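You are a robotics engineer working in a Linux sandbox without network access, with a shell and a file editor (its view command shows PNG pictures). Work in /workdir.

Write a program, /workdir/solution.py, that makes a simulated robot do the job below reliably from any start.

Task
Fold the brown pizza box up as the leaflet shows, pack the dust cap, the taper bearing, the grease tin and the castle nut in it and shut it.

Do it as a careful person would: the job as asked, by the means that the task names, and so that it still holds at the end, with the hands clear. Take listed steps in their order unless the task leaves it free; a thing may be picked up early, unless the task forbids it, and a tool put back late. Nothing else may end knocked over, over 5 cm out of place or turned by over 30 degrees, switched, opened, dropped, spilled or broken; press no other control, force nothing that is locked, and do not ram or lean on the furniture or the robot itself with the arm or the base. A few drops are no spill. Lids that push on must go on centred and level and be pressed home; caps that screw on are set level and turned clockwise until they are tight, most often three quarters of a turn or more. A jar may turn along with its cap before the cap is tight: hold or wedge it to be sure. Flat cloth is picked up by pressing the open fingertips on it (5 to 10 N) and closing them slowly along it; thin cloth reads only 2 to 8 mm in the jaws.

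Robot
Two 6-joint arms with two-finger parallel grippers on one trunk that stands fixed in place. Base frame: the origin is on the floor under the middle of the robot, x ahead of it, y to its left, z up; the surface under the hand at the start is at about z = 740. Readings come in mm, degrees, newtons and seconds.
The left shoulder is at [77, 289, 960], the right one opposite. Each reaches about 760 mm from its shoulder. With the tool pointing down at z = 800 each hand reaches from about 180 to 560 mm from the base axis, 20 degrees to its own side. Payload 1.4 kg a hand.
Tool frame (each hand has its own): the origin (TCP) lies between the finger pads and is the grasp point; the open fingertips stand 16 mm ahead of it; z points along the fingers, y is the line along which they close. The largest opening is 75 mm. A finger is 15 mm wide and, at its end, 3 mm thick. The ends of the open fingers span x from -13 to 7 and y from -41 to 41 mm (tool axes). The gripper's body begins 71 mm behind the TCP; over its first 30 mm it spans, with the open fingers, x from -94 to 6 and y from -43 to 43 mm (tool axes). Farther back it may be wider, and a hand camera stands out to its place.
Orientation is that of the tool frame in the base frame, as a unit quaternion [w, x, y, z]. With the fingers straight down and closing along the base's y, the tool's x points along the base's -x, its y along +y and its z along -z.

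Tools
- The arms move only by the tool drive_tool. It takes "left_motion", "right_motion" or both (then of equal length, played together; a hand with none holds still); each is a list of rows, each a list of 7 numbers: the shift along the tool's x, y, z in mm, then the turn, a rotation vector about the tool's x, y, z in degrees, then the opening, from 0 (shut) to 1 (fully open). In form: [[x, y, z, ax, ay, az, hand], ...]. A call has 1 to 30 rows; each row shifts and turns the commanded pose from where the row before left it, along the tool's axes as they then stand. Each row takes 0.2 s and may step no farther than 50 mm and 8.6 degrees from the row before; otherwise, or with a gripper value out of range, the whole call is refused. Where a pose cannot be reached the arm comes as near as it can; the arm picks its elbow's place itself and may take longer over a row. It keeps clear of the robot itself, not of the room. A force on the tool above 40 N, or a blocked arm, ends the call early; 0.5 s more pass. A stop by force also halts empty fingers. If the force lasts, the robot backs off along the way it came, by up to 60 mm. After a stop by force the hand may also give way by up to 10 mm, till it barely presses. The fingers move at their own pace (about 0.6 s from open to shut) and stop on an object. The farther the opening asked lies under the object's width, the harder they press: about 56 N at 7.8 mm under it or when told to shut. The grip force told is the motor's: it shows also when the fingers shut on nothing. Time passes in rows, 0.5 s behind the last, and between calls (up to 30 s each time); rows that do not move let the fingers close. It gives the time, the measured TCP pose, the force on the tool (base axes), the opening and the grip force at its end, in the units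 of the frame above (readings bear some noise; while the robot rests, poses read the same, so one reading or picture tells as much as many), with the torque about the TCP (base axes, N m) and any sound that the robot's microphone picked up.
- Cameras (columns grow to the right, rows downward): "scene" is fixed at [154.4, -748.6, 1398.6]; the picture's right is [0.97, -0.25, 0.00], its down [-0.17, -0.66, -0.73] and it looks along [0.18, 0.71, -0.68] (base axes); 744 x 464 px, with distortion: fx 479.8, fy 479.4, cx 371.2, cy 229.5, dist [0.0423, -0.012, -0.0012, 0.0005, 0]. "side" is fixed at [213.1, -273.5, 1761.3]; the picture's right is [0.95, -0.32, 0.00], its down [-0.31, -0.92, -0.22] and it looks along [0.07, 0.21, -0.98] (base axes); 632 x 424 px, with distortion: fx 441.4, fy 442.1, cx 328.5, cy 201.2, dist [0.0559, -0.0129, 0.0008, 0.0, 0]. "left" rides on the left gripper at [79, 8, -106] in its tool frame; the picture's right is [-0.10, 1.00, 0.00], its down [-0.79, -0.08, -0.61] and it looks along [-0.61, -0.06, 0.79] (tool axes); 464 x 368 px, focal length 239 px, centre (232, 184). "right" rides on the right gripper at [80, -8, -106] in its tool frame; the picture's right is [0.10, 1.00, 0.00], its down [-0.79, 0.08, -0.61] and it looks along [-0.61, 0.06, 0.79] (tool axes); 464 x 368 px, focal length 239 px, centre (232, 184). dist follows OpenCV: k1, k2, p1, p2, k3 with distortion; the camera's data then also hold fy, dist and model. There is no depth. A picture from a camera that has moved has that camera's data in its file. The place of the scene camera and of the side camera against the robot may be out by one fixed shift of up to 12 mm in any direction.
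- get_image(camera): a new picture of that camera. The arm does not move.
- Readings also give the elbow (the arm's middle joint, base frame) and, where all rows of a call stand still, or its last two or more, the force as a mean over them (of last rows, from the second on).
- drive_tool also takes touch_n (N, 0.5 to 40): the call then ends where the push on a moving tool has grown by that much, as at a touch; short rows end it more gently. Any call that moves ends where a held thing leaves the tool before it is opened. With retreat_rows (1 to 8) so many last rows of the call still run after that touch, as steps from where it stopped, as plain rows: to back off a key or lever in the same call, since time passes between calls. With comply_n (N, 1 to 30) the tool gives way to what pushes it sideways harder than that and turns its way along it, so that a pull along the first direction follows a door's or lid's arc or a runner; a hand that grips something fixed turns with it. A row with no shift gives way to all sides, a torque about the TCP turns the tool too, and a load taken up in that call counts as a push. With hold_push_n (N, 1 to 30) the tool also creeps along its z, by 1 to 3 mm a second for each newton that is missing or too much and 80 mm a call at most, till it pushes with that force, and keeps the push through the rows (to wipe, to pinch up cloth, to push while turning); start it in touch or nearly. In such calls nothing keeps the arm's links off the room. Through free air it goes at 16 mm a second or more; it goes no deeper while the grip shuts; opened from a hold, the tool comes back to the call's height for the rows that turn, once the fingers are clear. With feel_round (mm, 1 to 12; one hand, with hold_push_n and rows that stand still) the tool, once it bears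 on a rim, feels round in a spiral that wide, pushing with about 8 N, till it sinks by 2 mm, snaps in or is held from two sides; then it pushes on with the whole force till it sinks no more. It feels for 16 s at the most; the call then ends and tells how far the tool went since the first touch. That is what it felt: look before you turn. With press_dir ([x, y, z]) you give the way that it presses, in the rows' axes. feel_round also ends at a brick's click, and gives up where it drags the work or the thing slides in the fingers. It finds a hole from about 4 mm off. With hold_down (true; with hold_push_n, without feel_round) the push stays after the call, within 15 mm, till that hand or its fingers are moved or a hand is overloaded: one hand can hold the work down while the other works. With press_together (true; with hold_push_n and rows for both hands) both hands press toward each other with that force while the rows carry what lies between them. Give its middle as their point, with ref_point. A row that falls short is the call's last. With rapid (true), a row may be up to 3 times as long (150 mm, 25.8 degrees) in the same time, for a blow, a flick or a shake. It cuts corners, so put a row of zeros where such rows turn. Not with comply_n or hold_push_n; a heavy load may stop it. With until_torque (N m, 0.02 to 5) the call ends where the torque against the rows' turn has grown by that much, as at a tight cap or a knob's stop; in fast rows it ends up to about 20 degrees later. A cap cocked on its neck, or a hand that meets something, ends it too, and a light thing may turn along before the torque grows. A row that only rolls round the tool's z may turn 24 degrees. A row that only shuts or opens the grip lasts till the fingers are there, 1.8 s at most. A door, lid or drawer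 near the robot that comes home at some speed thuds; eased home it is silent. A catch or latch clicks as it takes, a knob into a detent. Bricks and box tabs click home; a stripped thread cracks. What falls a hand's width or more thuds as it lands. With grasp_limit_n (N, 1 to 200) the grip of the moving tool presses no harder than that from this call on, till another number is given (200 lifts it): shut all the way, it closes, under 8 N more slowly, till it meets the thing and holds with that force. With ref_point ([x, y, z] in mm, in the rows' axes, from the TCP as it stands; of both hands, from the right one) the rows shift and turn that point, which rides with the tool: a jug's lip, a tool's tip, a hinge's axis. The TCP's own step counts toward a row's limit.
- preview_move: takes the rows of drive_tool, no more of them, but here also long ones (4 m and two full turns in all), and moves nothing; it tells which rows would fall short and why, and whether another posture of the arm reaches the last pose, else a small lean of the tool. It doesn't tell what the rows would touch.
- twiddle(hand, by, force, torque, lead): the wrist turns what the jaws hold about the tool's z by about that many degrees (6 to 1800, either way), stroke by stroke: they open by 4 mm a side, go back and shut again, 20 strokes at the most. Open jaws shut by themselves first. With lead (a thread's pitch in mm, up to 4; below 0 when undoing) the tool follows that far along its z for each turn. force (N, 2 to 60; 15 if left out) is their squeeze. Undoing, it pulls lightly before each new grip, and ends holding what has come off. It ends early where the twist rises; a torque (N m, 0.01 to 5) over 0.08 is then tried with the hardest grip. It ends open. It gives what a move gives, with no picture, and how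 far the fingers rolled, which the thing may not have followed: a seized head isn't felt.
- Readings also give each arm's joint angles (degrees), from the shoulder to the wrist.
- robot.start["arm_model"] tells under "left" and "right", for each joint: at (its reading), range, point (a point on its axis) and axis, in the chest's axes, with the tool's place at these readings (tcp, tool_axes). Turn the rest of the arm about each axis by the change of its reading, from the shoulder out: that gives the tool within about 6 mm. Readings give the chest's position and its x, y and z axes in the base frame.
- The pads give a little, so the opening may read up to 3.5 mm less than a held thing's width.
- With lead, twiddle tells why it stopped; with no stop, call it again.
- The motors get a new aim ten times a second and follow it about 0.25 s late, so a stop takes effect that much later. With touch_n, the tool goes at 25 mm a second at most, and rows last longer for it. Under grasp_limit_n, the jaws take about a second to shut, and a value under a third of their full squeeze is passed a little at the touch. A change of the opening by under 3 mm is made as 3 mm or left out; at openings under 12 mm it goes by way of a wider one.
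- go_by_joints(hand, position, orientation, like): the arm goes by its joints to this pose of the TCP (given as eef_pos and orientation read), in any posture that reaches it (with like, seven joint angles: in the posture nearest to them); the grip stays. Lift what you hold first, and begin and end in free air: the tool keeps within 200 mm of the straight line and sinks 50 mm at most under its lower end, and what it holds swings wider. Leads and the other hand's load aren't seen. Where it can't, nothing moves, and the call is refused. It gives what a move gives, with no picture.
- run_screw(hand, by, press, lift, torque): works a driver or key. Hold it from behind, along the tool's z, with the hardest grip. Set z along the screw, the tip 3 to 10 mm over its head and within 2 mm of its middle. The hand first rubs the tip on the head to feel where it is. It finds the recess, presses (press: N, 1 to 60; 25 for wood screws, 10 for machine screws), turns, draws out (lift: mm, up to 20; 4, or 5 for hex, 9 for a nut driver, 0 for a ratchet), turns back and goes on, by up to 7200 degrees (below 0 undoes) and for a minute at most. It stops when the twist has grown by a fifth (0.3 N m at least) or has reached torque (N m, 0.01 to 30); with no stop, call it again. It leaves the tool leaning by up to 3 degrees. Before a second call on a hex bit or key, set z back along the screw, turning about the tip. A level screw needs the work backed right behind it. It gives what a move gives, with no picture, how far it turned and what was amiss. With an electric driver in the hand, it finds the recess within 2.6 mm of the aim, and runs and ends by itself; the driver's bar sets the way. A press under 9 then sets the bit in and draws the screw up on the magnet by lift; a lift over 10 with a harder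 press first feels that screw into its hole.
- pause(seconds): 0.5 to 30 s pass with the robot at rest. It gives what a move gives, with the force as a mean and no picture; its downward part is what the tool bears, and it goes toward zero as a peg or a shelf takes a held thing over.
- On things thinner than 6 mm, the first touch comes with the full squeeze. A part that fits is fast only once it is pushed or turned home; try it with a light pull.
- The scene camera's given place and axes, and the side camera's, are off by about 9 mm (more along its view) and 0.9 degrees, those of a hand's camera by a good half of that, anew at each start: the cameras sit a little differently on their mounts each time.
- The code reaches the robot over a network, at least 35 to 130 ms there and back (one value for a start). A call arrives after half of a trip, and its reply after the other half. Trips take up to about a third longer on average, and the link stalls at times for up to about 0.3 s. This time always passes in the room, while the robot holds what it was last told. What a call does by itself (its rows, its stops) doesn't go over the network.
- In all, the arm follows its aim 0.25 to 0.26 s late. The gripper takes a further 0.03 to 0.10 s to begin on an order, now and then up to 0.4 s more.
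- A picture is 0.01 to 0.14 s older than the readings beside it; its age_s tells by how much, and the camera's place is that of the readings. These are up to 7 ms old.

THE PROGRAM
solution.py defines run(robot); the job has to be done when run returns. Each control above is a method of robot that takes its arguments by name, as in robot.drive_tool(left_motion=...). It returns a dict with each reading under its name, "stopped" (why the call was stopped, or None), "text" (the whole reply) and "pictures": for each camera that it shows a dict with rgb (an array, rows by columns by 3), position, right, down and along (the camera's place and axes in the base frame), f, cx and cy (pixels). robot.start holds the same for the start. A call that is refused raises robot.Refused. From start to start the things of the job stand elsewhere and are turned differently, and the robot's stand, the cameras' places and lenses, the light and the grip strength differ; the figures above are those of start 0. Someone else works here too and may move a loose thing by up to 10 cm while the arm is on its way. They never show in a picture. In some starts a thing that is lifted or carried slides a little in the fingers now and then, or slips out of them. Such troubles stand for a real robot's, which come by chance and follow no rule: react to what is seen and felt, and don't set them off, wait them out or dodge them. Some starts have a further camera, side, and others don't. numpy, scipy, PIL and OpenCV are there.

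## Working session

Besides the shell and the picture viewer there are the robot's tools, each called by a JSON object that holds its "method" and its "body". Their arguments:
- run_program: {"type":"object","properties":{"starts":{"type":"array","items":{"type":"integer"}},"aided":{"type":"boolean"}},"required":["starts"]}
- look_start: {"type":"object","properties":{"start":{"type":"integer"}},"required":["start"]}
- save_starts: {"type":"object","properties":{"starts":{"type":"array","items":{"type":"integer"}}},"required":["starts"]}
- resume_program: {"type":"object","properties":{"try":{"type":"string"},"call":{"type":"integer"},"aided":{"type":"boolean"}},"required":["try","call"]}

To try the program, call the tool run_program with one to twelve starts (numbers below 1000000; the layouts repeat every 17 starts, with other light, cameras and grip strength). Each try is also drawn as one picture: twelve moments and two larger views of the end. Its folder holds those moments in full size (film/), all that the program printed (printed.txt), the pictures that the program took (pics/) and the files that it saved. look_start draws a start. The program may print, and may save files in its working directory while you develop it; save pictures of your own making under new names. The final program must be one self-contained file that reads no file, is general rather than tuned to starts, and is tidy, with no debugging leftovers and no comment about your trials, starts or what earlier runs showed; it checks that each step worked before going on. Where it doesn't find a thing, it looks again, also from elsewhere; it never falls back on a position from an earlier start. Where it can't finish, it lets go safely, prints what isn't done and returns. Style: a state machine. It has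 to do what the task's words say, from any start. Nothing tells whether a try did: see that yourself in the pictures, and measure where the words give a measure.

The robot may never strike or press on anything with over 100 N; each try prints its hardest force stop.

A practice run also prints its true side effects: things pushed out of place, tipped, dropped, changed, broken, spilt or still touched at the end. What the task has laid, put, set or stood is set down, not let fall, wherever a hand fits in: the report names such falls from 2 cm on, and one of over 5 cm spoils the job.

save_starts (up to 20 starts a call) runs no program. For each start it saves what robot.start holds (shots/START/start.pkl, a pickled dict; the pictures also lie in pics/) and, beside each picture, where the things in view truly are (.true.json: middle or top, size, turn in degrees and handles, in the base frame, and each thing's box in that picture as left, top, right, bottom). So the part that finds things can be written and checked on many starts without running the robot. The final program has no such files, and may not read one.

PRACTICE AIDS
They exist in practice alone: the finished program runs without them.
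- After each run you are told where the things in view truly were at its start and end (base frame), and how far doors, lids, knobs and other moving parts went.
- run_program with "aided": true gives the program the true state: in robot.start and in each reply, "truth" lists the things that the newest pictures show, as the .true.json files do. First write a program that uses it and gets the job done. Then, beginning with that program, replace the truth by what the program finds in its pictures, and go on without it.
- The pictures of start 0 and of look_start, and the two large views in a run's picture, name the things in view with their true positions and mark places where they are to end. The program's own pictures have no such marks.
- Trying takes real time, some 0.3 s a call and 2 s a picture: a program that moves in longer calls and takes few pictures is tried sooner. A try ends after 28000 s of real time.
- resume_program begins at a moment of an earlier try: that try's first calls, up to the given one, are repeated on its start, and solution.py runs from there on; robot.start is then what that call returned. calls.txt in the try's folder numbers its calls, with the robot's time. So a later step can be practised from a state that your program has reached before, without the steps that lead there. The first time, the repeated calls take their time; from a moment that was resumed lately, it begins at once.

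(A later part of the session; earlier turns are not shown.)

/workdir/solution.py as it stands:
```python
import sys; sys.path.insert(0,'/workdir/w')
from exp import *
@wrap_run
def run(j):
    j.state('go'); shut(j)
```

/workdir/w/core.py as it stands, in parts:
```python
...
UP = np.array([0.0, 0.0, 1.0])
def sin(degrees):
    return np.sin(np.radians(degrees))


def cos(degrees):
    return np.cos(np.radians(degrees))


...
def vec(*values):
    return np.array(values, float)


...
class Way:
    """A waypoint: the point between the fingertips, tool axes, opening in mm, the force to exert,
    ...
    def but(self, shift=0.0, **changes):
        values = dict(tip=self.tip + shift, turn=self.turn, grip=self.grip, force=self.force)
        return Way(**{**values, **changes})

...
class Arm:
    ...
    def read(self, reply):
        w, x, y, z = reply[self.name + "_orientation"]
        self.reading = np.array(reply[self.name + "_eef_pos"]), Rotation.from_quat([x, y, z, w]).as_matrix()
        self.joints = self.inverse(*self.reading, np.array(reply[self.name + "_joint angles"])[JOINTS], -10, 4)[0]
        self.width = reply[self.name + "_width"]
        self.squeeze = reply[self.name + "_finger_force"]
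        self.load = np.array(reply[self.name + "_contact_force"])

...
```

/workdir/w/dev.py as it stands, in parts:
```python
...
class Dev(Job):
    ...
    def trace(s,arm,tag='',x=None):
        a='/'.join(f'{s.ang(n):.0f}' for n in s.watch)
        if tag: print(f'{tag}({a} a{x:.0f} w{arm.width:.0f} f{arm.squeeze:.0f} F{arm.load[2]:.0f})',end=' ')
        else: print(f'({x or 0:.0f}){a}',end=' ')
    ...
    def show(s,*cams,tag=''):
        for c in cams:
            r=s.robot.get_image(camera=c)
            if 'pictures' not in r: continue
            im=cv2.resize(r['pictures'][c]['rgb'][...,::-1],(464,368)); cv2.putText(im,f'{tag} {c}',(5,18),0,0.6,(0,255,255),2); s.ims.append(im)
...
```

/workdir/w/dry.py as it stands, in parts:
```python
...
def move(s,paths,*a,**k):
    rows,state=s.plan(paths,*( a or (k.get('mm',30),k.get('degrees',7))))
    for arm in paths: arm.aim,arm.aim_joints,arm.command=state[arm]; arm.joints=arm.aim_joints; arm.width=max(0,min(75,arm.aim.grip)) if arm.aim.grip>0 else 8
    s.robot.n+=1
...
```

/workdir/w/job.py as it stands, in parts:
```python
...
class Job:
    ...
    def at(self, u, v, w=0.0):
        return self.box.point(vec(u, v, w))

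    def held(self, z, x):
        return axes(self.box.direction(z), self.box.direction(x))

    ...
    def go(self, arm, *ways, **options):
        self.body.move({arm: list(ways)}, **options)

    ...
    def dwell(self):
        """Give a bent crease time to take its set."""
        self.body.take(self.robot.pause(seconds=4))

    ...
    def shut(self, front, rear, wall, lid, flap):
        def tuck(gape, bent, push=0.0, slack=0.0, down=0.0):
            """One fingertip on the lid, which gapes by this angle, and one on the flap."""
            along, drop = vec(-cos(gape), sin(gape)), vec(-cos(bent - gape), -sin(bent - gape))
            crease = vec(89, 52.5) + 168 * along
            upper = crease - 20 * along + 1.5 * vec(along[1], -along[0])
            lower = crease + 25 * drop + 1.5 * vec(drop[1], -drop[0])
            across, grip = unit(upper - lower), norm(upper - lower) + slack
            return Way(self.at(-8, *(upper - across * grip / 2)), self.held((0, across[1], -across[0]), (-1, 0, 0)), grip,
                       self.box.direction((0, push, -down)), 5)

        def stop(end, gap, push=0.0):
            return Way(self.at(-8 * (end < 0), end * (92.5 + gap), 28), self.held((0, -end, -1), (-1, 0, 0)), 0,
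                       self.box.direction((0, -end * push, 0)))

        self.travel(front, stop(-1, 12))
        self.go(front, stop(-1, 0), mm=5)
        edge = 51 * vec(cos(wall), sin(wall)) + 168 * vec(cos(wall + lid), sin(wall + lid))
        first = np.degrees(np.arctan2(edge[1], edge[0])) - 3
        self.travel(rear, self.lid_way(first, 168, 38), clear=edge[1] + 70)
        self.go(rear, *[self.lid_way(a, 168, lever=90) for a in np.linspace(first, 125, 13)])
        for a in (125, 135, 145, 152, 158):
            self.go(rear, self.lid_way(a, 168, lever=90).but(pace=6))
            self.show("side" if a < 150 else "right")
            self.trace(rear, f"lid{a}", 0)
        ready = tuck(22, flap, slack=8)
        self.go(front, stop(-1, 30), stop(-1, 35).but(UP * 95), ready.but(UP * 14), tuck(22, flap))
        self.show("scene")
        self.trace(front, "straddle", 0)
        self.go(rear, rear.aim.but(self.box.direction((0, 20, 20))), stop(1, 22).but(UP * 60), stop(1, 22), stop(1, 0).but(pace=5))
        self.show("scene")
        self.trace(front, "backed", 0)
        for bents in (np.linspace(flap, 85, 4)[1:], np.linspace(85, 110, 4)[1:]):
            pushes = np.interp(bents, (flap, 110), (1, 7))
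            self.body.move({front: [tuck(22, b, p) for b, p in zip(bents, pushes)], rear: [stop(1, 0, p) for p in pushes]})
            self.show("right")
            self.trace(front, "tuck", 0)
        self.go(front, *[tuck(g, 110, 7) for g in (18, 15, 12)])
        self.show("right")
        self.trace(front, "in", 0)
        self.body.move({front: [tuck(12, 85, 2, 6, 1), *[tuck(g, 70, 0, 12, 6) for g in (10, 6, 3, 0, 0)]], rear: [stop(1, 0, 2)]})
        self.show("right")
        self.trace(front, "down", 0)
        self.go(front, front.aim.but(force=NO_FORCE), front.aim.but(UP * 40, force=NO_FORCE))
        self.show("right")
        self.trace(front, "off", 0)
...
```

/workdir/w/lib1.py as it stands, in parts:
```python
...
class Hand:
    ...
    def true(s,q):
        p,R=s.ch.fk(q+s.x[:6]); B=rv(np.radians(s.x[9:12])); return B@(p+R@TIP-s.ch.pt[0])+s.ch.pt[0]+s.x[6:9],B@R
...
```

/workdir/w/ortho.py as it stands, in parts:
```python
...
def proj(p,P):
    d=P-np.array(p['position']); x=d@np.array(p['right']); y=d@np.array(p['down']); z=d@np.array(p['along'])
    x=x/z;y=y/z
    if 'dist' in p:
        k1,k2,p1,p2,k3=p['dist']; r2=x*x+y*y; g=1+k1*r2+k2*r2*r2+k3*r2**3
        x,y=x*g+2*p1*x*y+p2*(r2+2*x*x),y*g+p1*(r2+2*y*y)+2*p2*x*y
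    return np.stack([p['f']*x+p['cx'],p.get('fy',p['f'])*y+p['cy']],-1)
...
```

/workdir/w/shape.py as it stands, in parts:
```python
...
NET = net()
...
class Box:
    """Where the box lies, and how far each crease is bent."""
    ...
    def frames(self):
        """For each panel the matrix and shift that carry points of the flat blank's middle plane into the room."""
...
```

View /workdir/w/o.png

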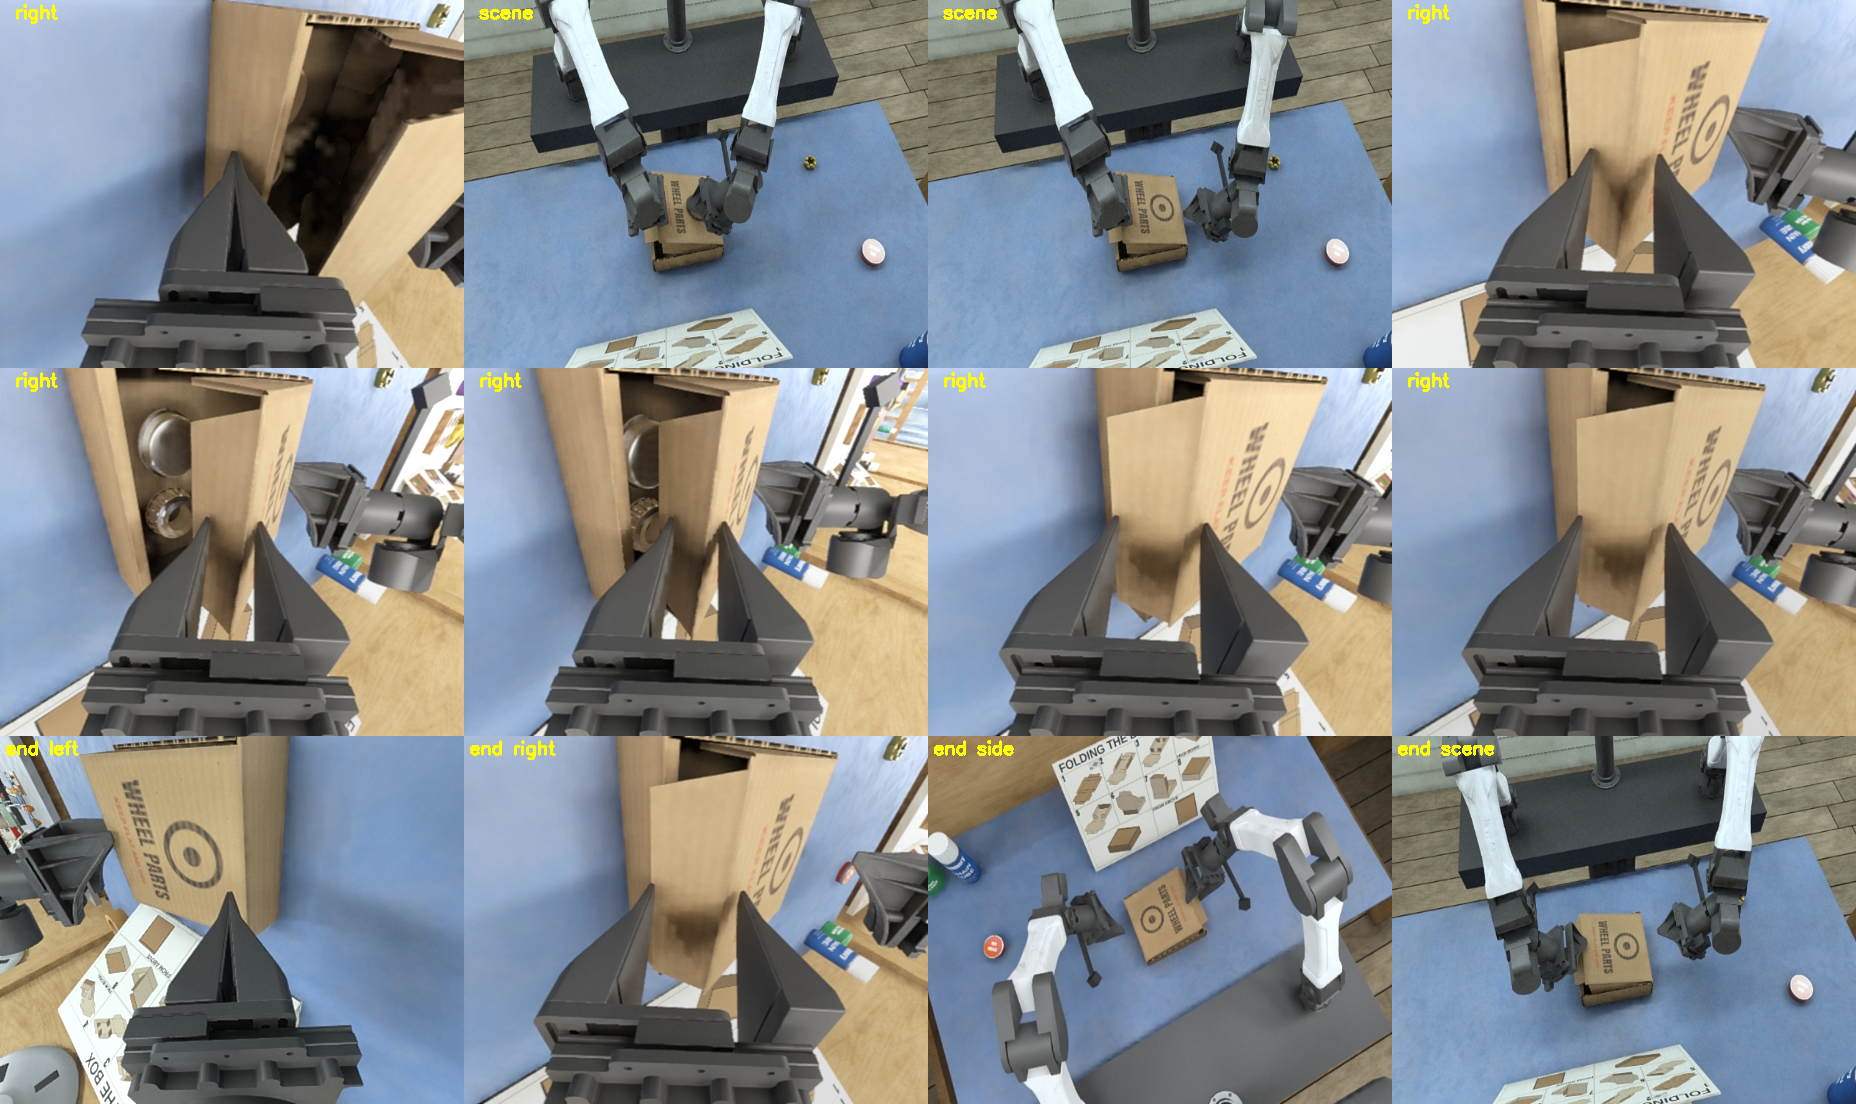

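```bash
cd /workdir
python3 - <<'EOF'
s=open('w/job.py').read()
a=s.index('        self.go(front, *[tuck(g, 110, 7) for g in (18, 15, 12)])')
s=s[:a]+'''        self.go(front, *[tuck(g, 108, 7, down=d) for g, d in ((18, 0), (15, 1), (12, 2), (9, 3), (7, 3))])
        self.show("right")
        self.trace(front, "in", 0)
        self.body.move({front: [press(7, lean, 3) for lean in (40, 30, 20, 12)], rear: [stop(1, 0, 2)]})
        self.show("right")
        self.trace(front, "free", 0)
        self.go(front, *[press(g, 12, d) for g, d in ((4, 4), (2, 6), (0, 8), (0, 12), (0, 12))])
        self.dwell()
        self.show("right")
        self.trace(front, "down", 0)
        self.go(front, press(0, 12, 0), press(0, 12, 0).but(UP * 60))
        self.show("right")
        self.trace(front, "off", 0)
        self.go(rear, stop(1, 25), stop(1, 25).but(UP * 70))
'''
s=s.replace('''        def stop(end, gap, push=0.0):''','''        def press(gape, lean, down):
            along, across = vec(-cos(gape), sin(gape)), vec(cos(lean), sin(lean))
            upper = vec(89, 54) + 148 * along
            return Way(self.at(-8, *(upper - across * 15)), self.held((0, across[1], -across[0]), (-1, 0, 0)), 30, -down * UP, 5)

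        def stop(end, gap, push=0.0):''')
s=s.replace("lower = crease + 25 * drop","lower = crease + 23 * drop")
s=s.replace('''            self.show("side" if a < 150 else "right")
''','')
open('w/job.py','w').write(s)
EOF
python3 w/dry.py runs/061_start7/last.pkl 2>&1 | tail -30
```

```text
go
shut 
   right {'margin': [25, (4), [386, -132, 859]], 'elbow': 84, 'plat': [104, [385, -184, 768]], 'table': [45, [385, -184, 768]], 'hands': [5, [386, -128, 846]]} 
   left {'margin': [13, (4), [401, 260, 886]], 'elbow': 82, 'plat': [84, [268, 286, 909]], 'table': [45, [397, 55, 768]], 'hands': [23, [395, -35, 850]]}
end
```

{"method": "resume_program", "body": {"try": "061_start7", "call": 259, "aided": true}}

```text
start 7: the program ran to its end; ended at 571 s after 37 calls; force stops 0; side effects: none; picture: runs/063_start7/film.png
truly, at the start (base frame, mm): brown pizza box middle [433.0, -53.0, 741.0], turned 0.0 degrees; dust cap middle [291.0, -372.0, 749.0], turned -15.0 degrees; brown pizza box inside top [433.0, -51.0, 743.0], turned 0.0 degrees; taper bearing middle [398.0, -391.0, 749.0], turned -2.0 degrees; grease tin middle [548.0, 400.0, 749.0], turned -127.0 degrees; castle nut middle [306.0, 323.0, 749.0], turned 110.0 degrees; brown pizza box left front ear middle [323.0, -167.0, 741.0], turned to -0.0 degrees (shut 90.0, open 0.0); brown pizza box wall top middle [433.0, -196.0, 741.0], turned to -0.0 degrees (shut 90.0, open 0.0); brown pizza box front wall middle [433.0, -168.0, 741.0], turned to -0.0 degrees (shut 90.0, open 0.0); brown pizza box inner wall middle [432.0, -225.0, 741.0], turned to -0.0 degrees (shut 90.0, open 0.0); brown pizza box left side middle [323.0, -52.0, 741.0], turned to 0.0 degrees (shut 90.0, open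 0.0); brown pizza box left back ear middle [324.0, 62.0, 741.0], turned to 0.0 degrees (shut 90.0, open 0.0); brown pizza box right front ear middle [542.0, -168.0, 741.0], turned to -0.0 degrees (shut 90.0, open 0.0); brown pizza box left lid wing middle [335.0, 175.0, 741.0], turned to 0.0 degrees (shut 90.0, open 0.0); brown pizza box back wall middle [434.0, 62.0, 741.0], turned to -0.0 degrees (shut 90.0, open 0.0); brown pizza box right side middle [543.0, -53.0, 741.0], turned to 0.0 degrees (shut 90.0, open 0.0)
truly, at the end (base frame, mm): brown pizza box middle [395.0, -63.0, 741.0], turned -1.0 degrees; grease tin middle [548.0, 400.0, 749.0], turned -127.0 degrees; castle nut middle [306.0, 323.0, 749.0], turned 110.0 degrees; brown pizza box wall top middle [394.0, -149.0, 792.0], turned to 93.0 degrees (shut 90.0, open 0.0); brown pizza box lid flap middle [394.0, -141.0, 778.0], turned to 88.9 degrees (shut 90.0, open 0.0); brown pizza box back wall middle [396.0, 27.0, 767.0], turned to 87.3 degrees (shut 90.0, open 0.0); brown pizza box inner wall middle [394.0, -145.0, 767.0], turned to 86.2 degrees (shut 90.0, open 0.0); brown pizza box front wall middle [394.0, -153.0, 767.0], turned to 89.5 degrees (shut 90.0, open 0.0); brown pizza box lid middle [395.0, -56.0, 796.0], turned to 90.3 degrees (shut 90.0, open 0.0); brown pizza box left back ear middle [341.0, 23.0, 767.0], turned to 89.5 degrees (shut 90.0, open 0.0); brown pizza box left front ear middle [340.0, -149.0, 767.0], turned to 89.6 degrees (shut 90.0, open 0.0); brown pizza box left lid wing middle [316.0, -59.0, 776.0], turned to 89.4 degrees (shut 90.0, open 0.0); brown pizza box left side middle [311.0, -62.0, 767.0], turned to 90.1 degrees (shut 90.0, open 0.0); brown pizza box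 right lid wing middle [475.0, -61.0, 776.0], turned to 90.5 degrees (shut 90.0, open 0.0); brown pizza box right side middle [479.0, -64.0, 767.0], turned to 90.1 degrees (shut 90.0, open 0.0); box leaflet middle [693.0, -141.0, 873.0], turned -91.0 degrees
truly, parts that move: brown pizza box left front ear turns from 90 (shut) to 0 (open) degrees: -0 at the start, -0 to 89.6 on the way, 89.6 at the end; brown pizza box wall top turns from 90 (shut) to 0 (open) degrees: -0 at the start, -0 to 93 on the way, 93 at the end; brown pizza box front wall turns from 90 (shut) to 0 (open) degrees: -0 at the start, -0 to 89.5 on the way, 89.5 at the end; brown pizza box inner wall turns from 90 (shut) to 0 (open) degrees: -0 at the start, -0 to 86.2 on the way, 86.2 at the end; brown pizza box left side turns from 90 (shut) to 0 (open) degrees: 0 at the start, 0 to 90.1 on the way, 90.1 at the end; brown pizza box left back ear turns from 90 (shut) to 0 (open) degrees: 0 at the start, 0 to 89.6 on the way, 89.5 at the end; brown pizza box right front ear turns from 90 (shut) to 0 (open) degrees: -0 at the start, -0 to -0 on the way, -0 at the end; brown pizza box left lid wing turns from 90 (shut) to 0 (open) degrees: 0 at the start, 0 to 90.2 on the way, 89.4 at the end

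# 2 go [395.0, -62.0, 741.0] -1.0 0 {'wtp': 93, 'lfer': 90, 'iwl': 86, 'lse': 90, 'fwl': 90, 'rse': 90, 'lber': 88, 'rber': 89, 'lfp': 62, 'bwl': 11} bw 20
lid125(91/30/62/90/91 a0 w0 f11 F1) lid135(91/40/62/90/91 a0 w0 f12 F2) lid145(90/50/62/90/91 a0 w0 f12 F1) lid152(90/57/62/90/91 a0 w0 f12 F2) lid158(90/64/62/90/91 a0 w0 f12 F2) straddle(90/67/63/90/91 a0 w38 f0 F3) backed(90/67/63/90/91 a0 w38 f0 F2) tuck(85/72/83/90/91 a0 w34 f1 F0) tuck(85/71/112/90/91 a0 w27 f2 F2) in(87/86/110/89/90 a0 w27 f1 F3) free(87/86/91/89/90 a0 w30 f0 F-0) down(87/90/89/89/90 a0 w30 f0 F17) off(87/90/89/89/90 a0 w30 f0 F-2) 
# 31 shut [395.0, -63.0, 741.0] -1.0 0 {'wtp': 93, 'lfer': 90, 'iwl': 86, 'lse': 90, 'fwl': 90, 'rse': 90, 'lber': 90, 'rber': 90, 'lfp': 89, 'bwl': 87, 'llwg': 89, 'ld': 90, 'rlwg': 90} bw 87

# 37 end [395.0, -63.0, 741.0] -1.0 0 {'wtp': 93, 'lfer': 90, 'iwl': 86, 'lse': 90, 'fwl': 90, 'rse': 90, 'lber': 90, 'rber': 90, 'lfp': 89, 'bwl': 87, 'llwg': 89, 'ld': 90, 'rlwg': 90} bw 87
```

View /workdir/w/o.png

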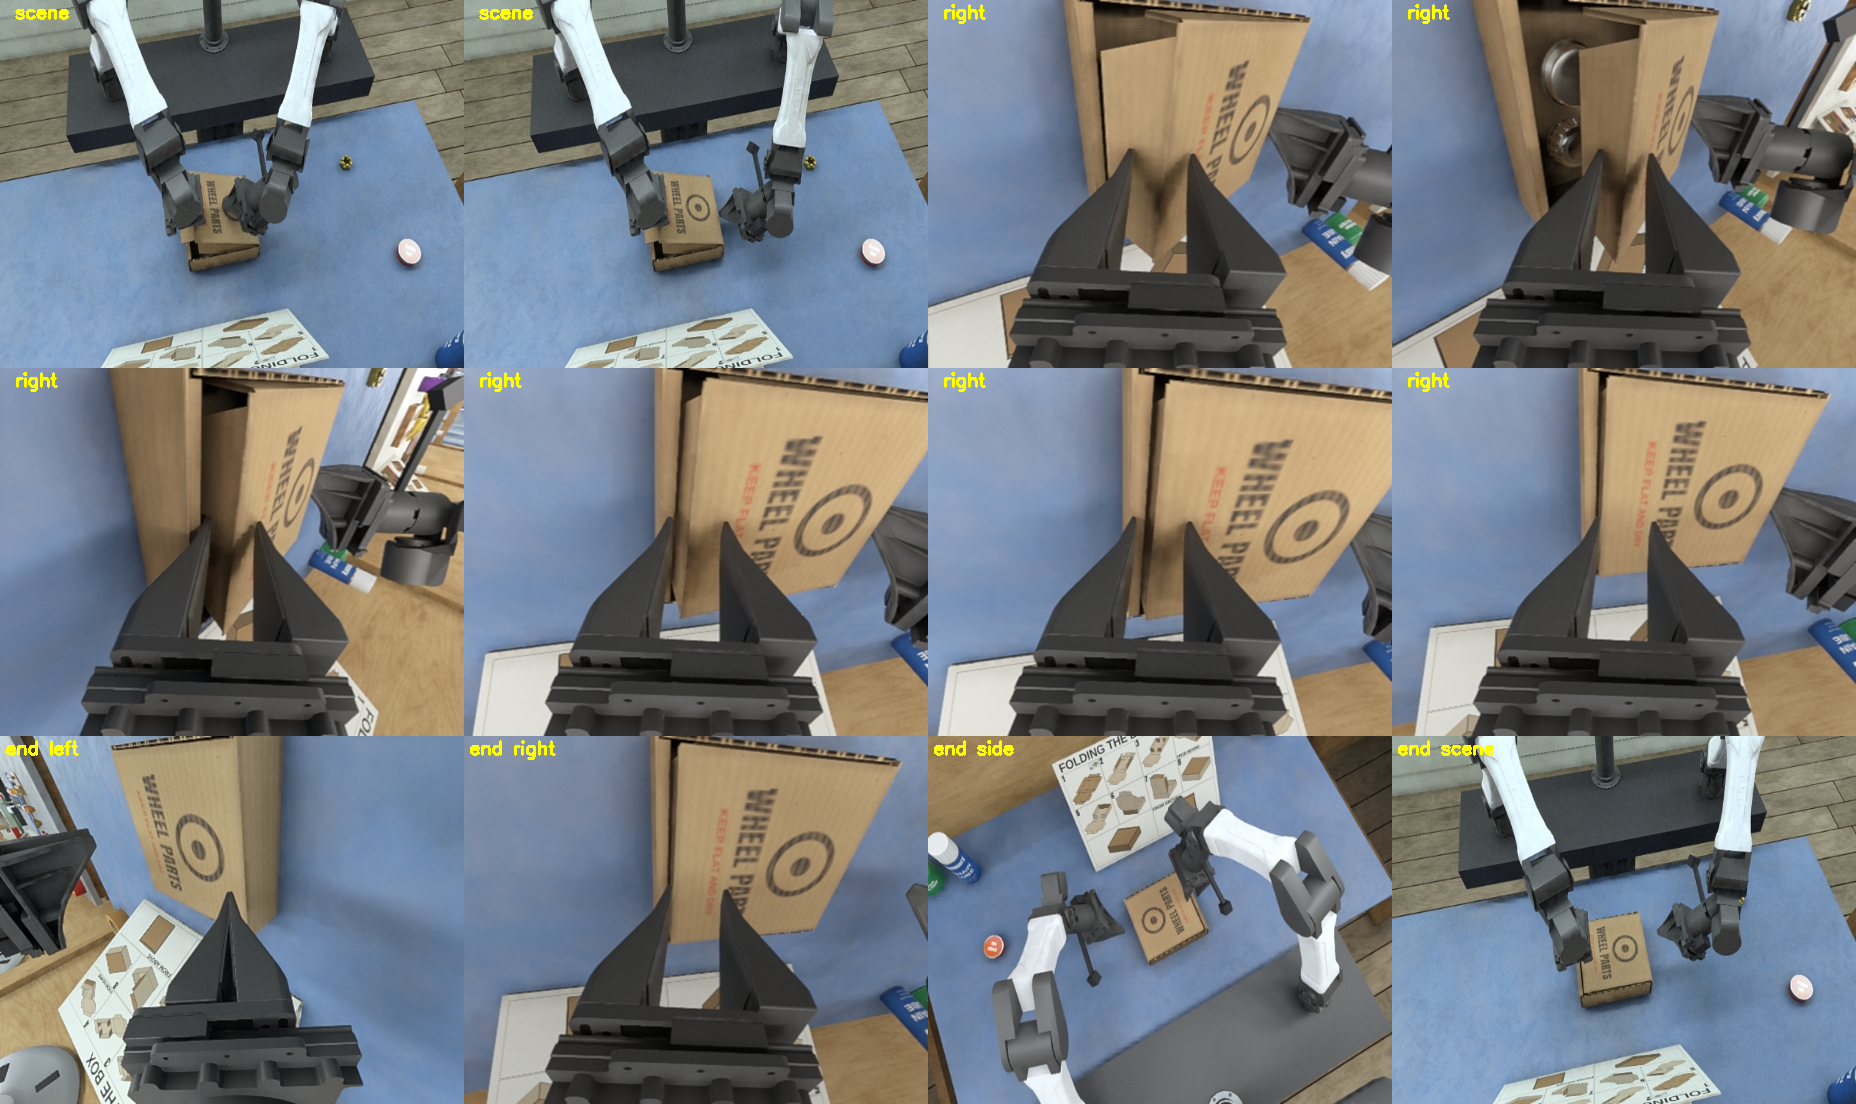

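```bash
cd /workdir; cat w/ortho.py; cat w/cal3.py w/cal4.py w/tips.py; python3 - <<'EOF'
import json,glob,pickle
import numpy as np
for s in range(17):
    T={}
    for f in glob.glob(f'shots/{s}/**/*.true.json',recursive=True):
        d=json.load(open(f)); d=d if isinstance(d,list) else d.get('things',d)
        for t in d: T[t['name']]=t
    b=T['brown pizza box']; st=pickle.load(open(f'shots/{s}/start.pkl','rb'))
    print(s,[round(x) for x in b['centre'][:2]],round(b['yaw']),[round(x) for x in b['size']],'S' if 'side' in st['pictures'] else '-',{k.split()[-1][:4]:[round(x) for x in t.get('centre',t.get('top'))[:2]] for k,t in T.items() if 'pizza' not in k})
EOF
```

```text
import json,glob,pickle,numpy as np,cv2
def proj(p,P):
    d=P-np.array(p['position']); x=d@np.array(p['right']); y=d@np.array(p['down']); z=d@np.array(p['along'])
    x=x/z;y=y/z
    if 'dist' in p:
        k1,k2,p1,p2,k3=p['dist']; r2=x*x+y*y; g=1+k1*r2+k2*r2*r2+k3*r2**3
        x,y=x*g+2*p1*x*y+p2*(r2+2*x*x),y*g+p1*(r2+2*y*y)+2*p2*x*y
    return np.stack([p['f']*x+p['cx'],p.get('fy',p['f'])*y+p['cy']],-1)
def truth(s):
    T={}
    for f in glob.glob(f'shots/{s}/pics/*.true.json'):
        for t in json.load(open(f))['things']: T[t['name']]=t
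    return T
if __name__=='__main__':
  ims=[]
  for s,cam in [(7,'scene'),(14,'scene')]:
    d=pickle.load(open(f'shots/{s}/start.pkl','rb')); b=truth(s)['brown pizza box']
    a=np.radians(b['yaw']); R=np.array([[np.cos(a),-np.sin(a),0],[np.sin(a),np.cos(a),0],[0,0,1]]); c=np.array(b['centre'])
    v,u=np.meshgrid(np.arange(-230,380,1/3),np.arange(-160,160,1/3))
    P=np.stack([u,v,u*0+2],-1)@R.T+c
    m=proj(d['pictures'][cam],P).astype(np.float32)
    ims.append(cv2.remap(d['pictures'][cam]['rgb'],m,None,cv2.INTER_CUBIC)[...,::-1])
  cv2.imwrite('w/o.png',np.vstack(ims))
from cal1 import *
out=pickle.load(open('w/cal1.pkl','rb'))
H=np.array([(0,-195),(30,-195),(32,-198),(60,-198),(62,-195),(78,-195),(81,-147),(81,-140),(85.5,-140),(87,-145),(123,-145),(133,-125),(133,-86),(135,-86),(135,86),(133,86),(133,125),(123,145),(87,145),(80,143),(88,146),(96.2,153.5),(110.8,171.7),(122.6,194.5),(122.6,286),(80,302.7),(80,308),(75,308),(63,352),(0,352)],float)
def sil(P,N,c):
    P=P.copy(); P[:,2]=np.where(((c-P)*N).sum(1)>0,0,3); return P
P,N,I=samples(H,4); o=np.array([433.2,-52.7,740])
V=[]
for d,f in out:
    r=fit(d['pic'],f[0],f[1],sil(P,N,f[0]),N,(6,4,3,3,2)); V.append((d,r))
pickle.dump(V,open('w/cal3.pkl','wb'))
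from cal1 import *
V=pickle.load(open('w/cal3.pkl','rb')); o=np.array([433.2,-52.7,740])
for h in ('left','right'):
    ch=Chain(D['start'],h); W=[(d,r) for d,r in V if d['h']==h and r[2].sum()>125 and r[5]>0.02]
    print(h,'fk-read',np.abs([np.r_[ch.fk(d['q'])[0]-d['read'][0],np.degrees(rlog(ch.fk(d['q'])[1]@d['read'][1].T))] for d,r in W]).max(0))
    M=[]
    for d,r in W:
        c,R=cam(d['pic']); p,T=d['read']; M.append(np.r_[T.T@(c-p),np.degrees(rlog(T.T@R))])
    print(' mount',np.mean(M,0).round(2).tolist(),np.std(M,0).round(2).tolist()); m=np.mean(M,0)
    def grav(q):
        p,R,Pt,A=ch.fk(q,True); ms=[(1.5,(Pt[1]+Pt[2])/2,1),(1.0,(Pt[2]+Pt[3])/2,2),(0.45,Pt[4],3),(0.4,Pt[5],4),(0.7,p+R@[-44,0,-80],5)]
        return np.array([sum(A[i]@np.cross(x-Pt[i],[0,0,-9.8*w])/1000 for w,x,j in ms if j>=i) for i in range(6)])
    G=[grav(d['q']) for d,r in W]
    for name,mask in [('off+mount',[1]*12+[0]*30),('+sag',[1]*18+[0]*24),('+base',[1]*24+[0]*18),('+gain',[1]*18+[0]*6+[1]*6+[0]*12),('+backlash',[1]*18+[0]*12+[1]*6+[0]*6),('+signG',[1]*18+[0]*18+[1]*6),('all',[1]*42)]:
        mask=np.array(mask,bool)
        def res(y,raw=False):
            x=np.zeros(42);x[mask]=y; E=[]
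            for k,((d,r),g) in enumerate(zip(W,G)):
                i=[j for j,e in enumerate(D['data']) if np.allclose(e['q'],d['q'])][0]
                sg=np.sign(d['q']-D['data'][i-1]['q'])
                p,T=ch.fk(d['q']+x[:6]+x[12:18]*g+x[24:30]*(d['q']-ch.q0)/50+x[30:36]*sg+x[36:42]*np.tanh(g/0.05))
                B=rv(np.radians(x[21:24])); p=B@(p-ch.pt[0])+ch.pt[0]+x[18:21]; T=B@T
                c=p+T@(m[:3]+x[6:9]); R=T@rv(np.radians(x[9:12]))@rv(np.radians(m[3:]))
                tip=p+T@[0,0,16]; tip2=r[0]+o+r[1]@R.T@(tip-c)
                E.append(np.r_[tip2-tip,np.degrees(rlog(r[1]@R.T))*3])
            E=np.array(E)
            return E if raw else np.r_[E.ravel(),y*0.15]
        s=least_squares(res,np.zeros(mask.sum()),loss='soft_l1'); E=res(s.x,True)
        print(name,'rms',np.sqrt((E**2).mean(0))/[1,1,1,3,3,3]); print('    ',s.x.round(2).tolist())
import sys; sys.path.insert(0,'w')
from cal1 import *
def tips(rgb,guess):
    x=rgb.astype(np.float32).max(2); out=[]
    for g in guess:
        c0,r0=int(g[0])-35,int(g[1])-30
        W=cv2.resize(x[r0:r0+70,c0:c0+70],None,fx=4,fy=4,interpolation=cv2.INTER_CUBIC)
        lo,hi=np.percentile(W,4),np.median(W[:80]); m=(W<lo*0.45+hi*0.55).astype(np.uint8)
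        n,L,st,_=cv2.connectedComponentsWithStats(m); k=max((i for i in range(1,n) if st[i,1]+st[i,3]==280),key=lambda i:st[i,4],default=None)
        if k is None or st[k,1]==0: return None
        t=st[k,1]; cols=np.nonzero(L[t+5]==k)[0]
        out.append([c0+(cols.mean()+.5)/4-.5,r0+t/4-.5])
    return np.array(out)
def solve(p,tp,T,w,rgb):
    c,R=cam(p); c=T.T@(c-tp); R=T.T@R; X=np.array([[5.5,-w/2-1.3,16],[5.5,w/2+1.3,16]])
    m=tips(rgb,prj(p,c,R,X))
    if m is None: return None
    s=least_squares(lambda x:(prj(p,c+x,R,X)-m).ravel(),np.zeros(3)); return np.r_[s.x,np.abs(s.fun).max()]
A=[]
for s in range(17):
    d=pickle.load(open(f'shots/{s}/start.pkl','rb'))
    r=[solve(d['pictures'][h],np.array(d[h+'_eef_pos']),quat(d[h+'_orientation']),d[h+'_width'],d['pictures'][h]['rgb']) for h in ('left','right')]
    print(s,*r); A+=[x for x in r if x is not None and x[3]<2]
print(np.mean(A,0),np.std(A,0))
for h in ('left','right'):
    print(h,[solve(d['pic'],*d['read'],d['width'],d['pic']['rgb']) for d in D['data'] if d['h']==h and d['width']>70])
0 [449, -31] 13 [168, 178, 3] S {'cap': [270, -410], 'bear': [244, -315], 'tin': [298, 372], 'nut': [219, 212]}
1 [509, 106] -22 [168, 178, 3] S {'cap': [426, -381], 'bear': [372, -290], 'tin': [276, 409], 'nut': [406, 390]}
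2 [309, 12] 7 [168, 178, 3] S {'cap': [198, -262], 'bear': [291, -305], 'tin': [280, 434], 'nut': [410, 352]}
3 [530, -97] 21 [168, 178, 3] S {'cap': [521, -421], 'bear': [678, -329], 'tin': [432, 371], 'nut': [602, 299]}
4 [456, -7] -154 [168, 178, 3] S {'cap': [431, -377], 'bear': [329, -306], 'tin': [431, 392], 'nut': [329, 240]}
5 [394, -25] 24 [168, 178, 3] S {'cap': [266, -219], 'bear': [490, -305], 'tin': [505, 395], 'nut': [260, 363]}
6 [416, -185] 19 [168, 178, 3] S {'cap': [338, -495], 'bear': [653, -376], 'tin': [288, 312], 'nut': [299, 388]}
7 [433, -53] 0 [168, 178, 3] S {'cap': [291, -372], 'bear': [398, -391], 'tin': [548, 400], 'nut': [306, 323]}
8 [310, 134] 6 [168, 178, 3] S {'cap': [244, -224], 'bear': [537, -282], 'tin': [256, 552], 'nut': [469, 321]}
9 [346, 172] -169 [168, 178, 3] S {'cap': [241, -210], 'bear': [474, -336], 'tin': [405, 461], 'nut': [460, 389]}
10 [290, -5] 18 [168, 178, 3] S {'cap': [380, -444], 'bear': [220, -367], 'tin': [408, 328], 'nut': [522, 99]}
11 [508, -46] -167 [168, 178, 3] S {'cap': [365, -376], 'bear': [600, -443], 'tin': [396, 357], 'nut': [314, 253]}
12 [491, 22] -11 [168, 178, 3] S {'cap': [299, -281], 'bear': [397, -302], 'tin': [354, 414], 'nut': [484, 504]}
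13 [390, -109] 7 [168, 178, 3] S {'cap': [346, -384], 'bear': [432, -500], 'tin': [467, 290], 'nut': [645, 208]}
14 [408, -96] -19 [168, 178, 3] S {'cap': [375, -377], 'bear': [604, -317], 'tin': [330, 361], 'nut': [594, 318]}
15 [433, 36] 8 [168, 178, 3] S {'cap': [308, -211], 'bear': [242, -6], 'tin': [589, 337], 'nut': [439, 486]}
16 [404, -92] -11 [168, 178, 3] S {'cap': [307, -422], 'bear': [512, -324], 'tin': [447, 407], 'nut': [385, 311]}
```

```bash
cd /workdir; cat > w/lay.py <<'EOF'
import sys; sys.path.insert(0,'/workdir/w')
from ortho import *
from shape import *
ims=[]
for s in range(17):
    d=pickle.load(open(f'shots/{s}/start.pkl','rb'))
    x,y=np.meshgrid(np.arange(960,100,-3.),np.arange(750,-750,-3.),indexing='ij')
    P=np.stack([x,y,x*0+740],-1); p=d['pictures']['scene']
    im=cv2.remap(p['rgb'],proj(p,P).astype(np.float32),None,cv2.INTER_LINEAR)[...,::-1].copy()
    flip=-1 if s in(4,9,11) else 1
    b=Box((376,-58*flip),0,flip); F=b.frames()
    for n,_,_,_,poly in NET:
        Q=np.c_[poly,np.zeros(len(poly))]@F[n][0].T+F[n][1]
        cv2.polylines(im,[np.c_[(750-Q[:,1])/3,(960-Q[:,0])/3].round().astype(np.int32)],True,(0,255,255),1)
    cv2.putText(im,str(s),(5,20),0,.7,(0,0,255),2); ims.append(im)
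ims+=[ims[0]*0]*3
cv2.imwrite('w/o.png',np.vstack([np.hstack(ims[i:i+4]) for i in range(0,20,4)]))
EOF
python3 w/lay.py
```

```text
(no output)
```

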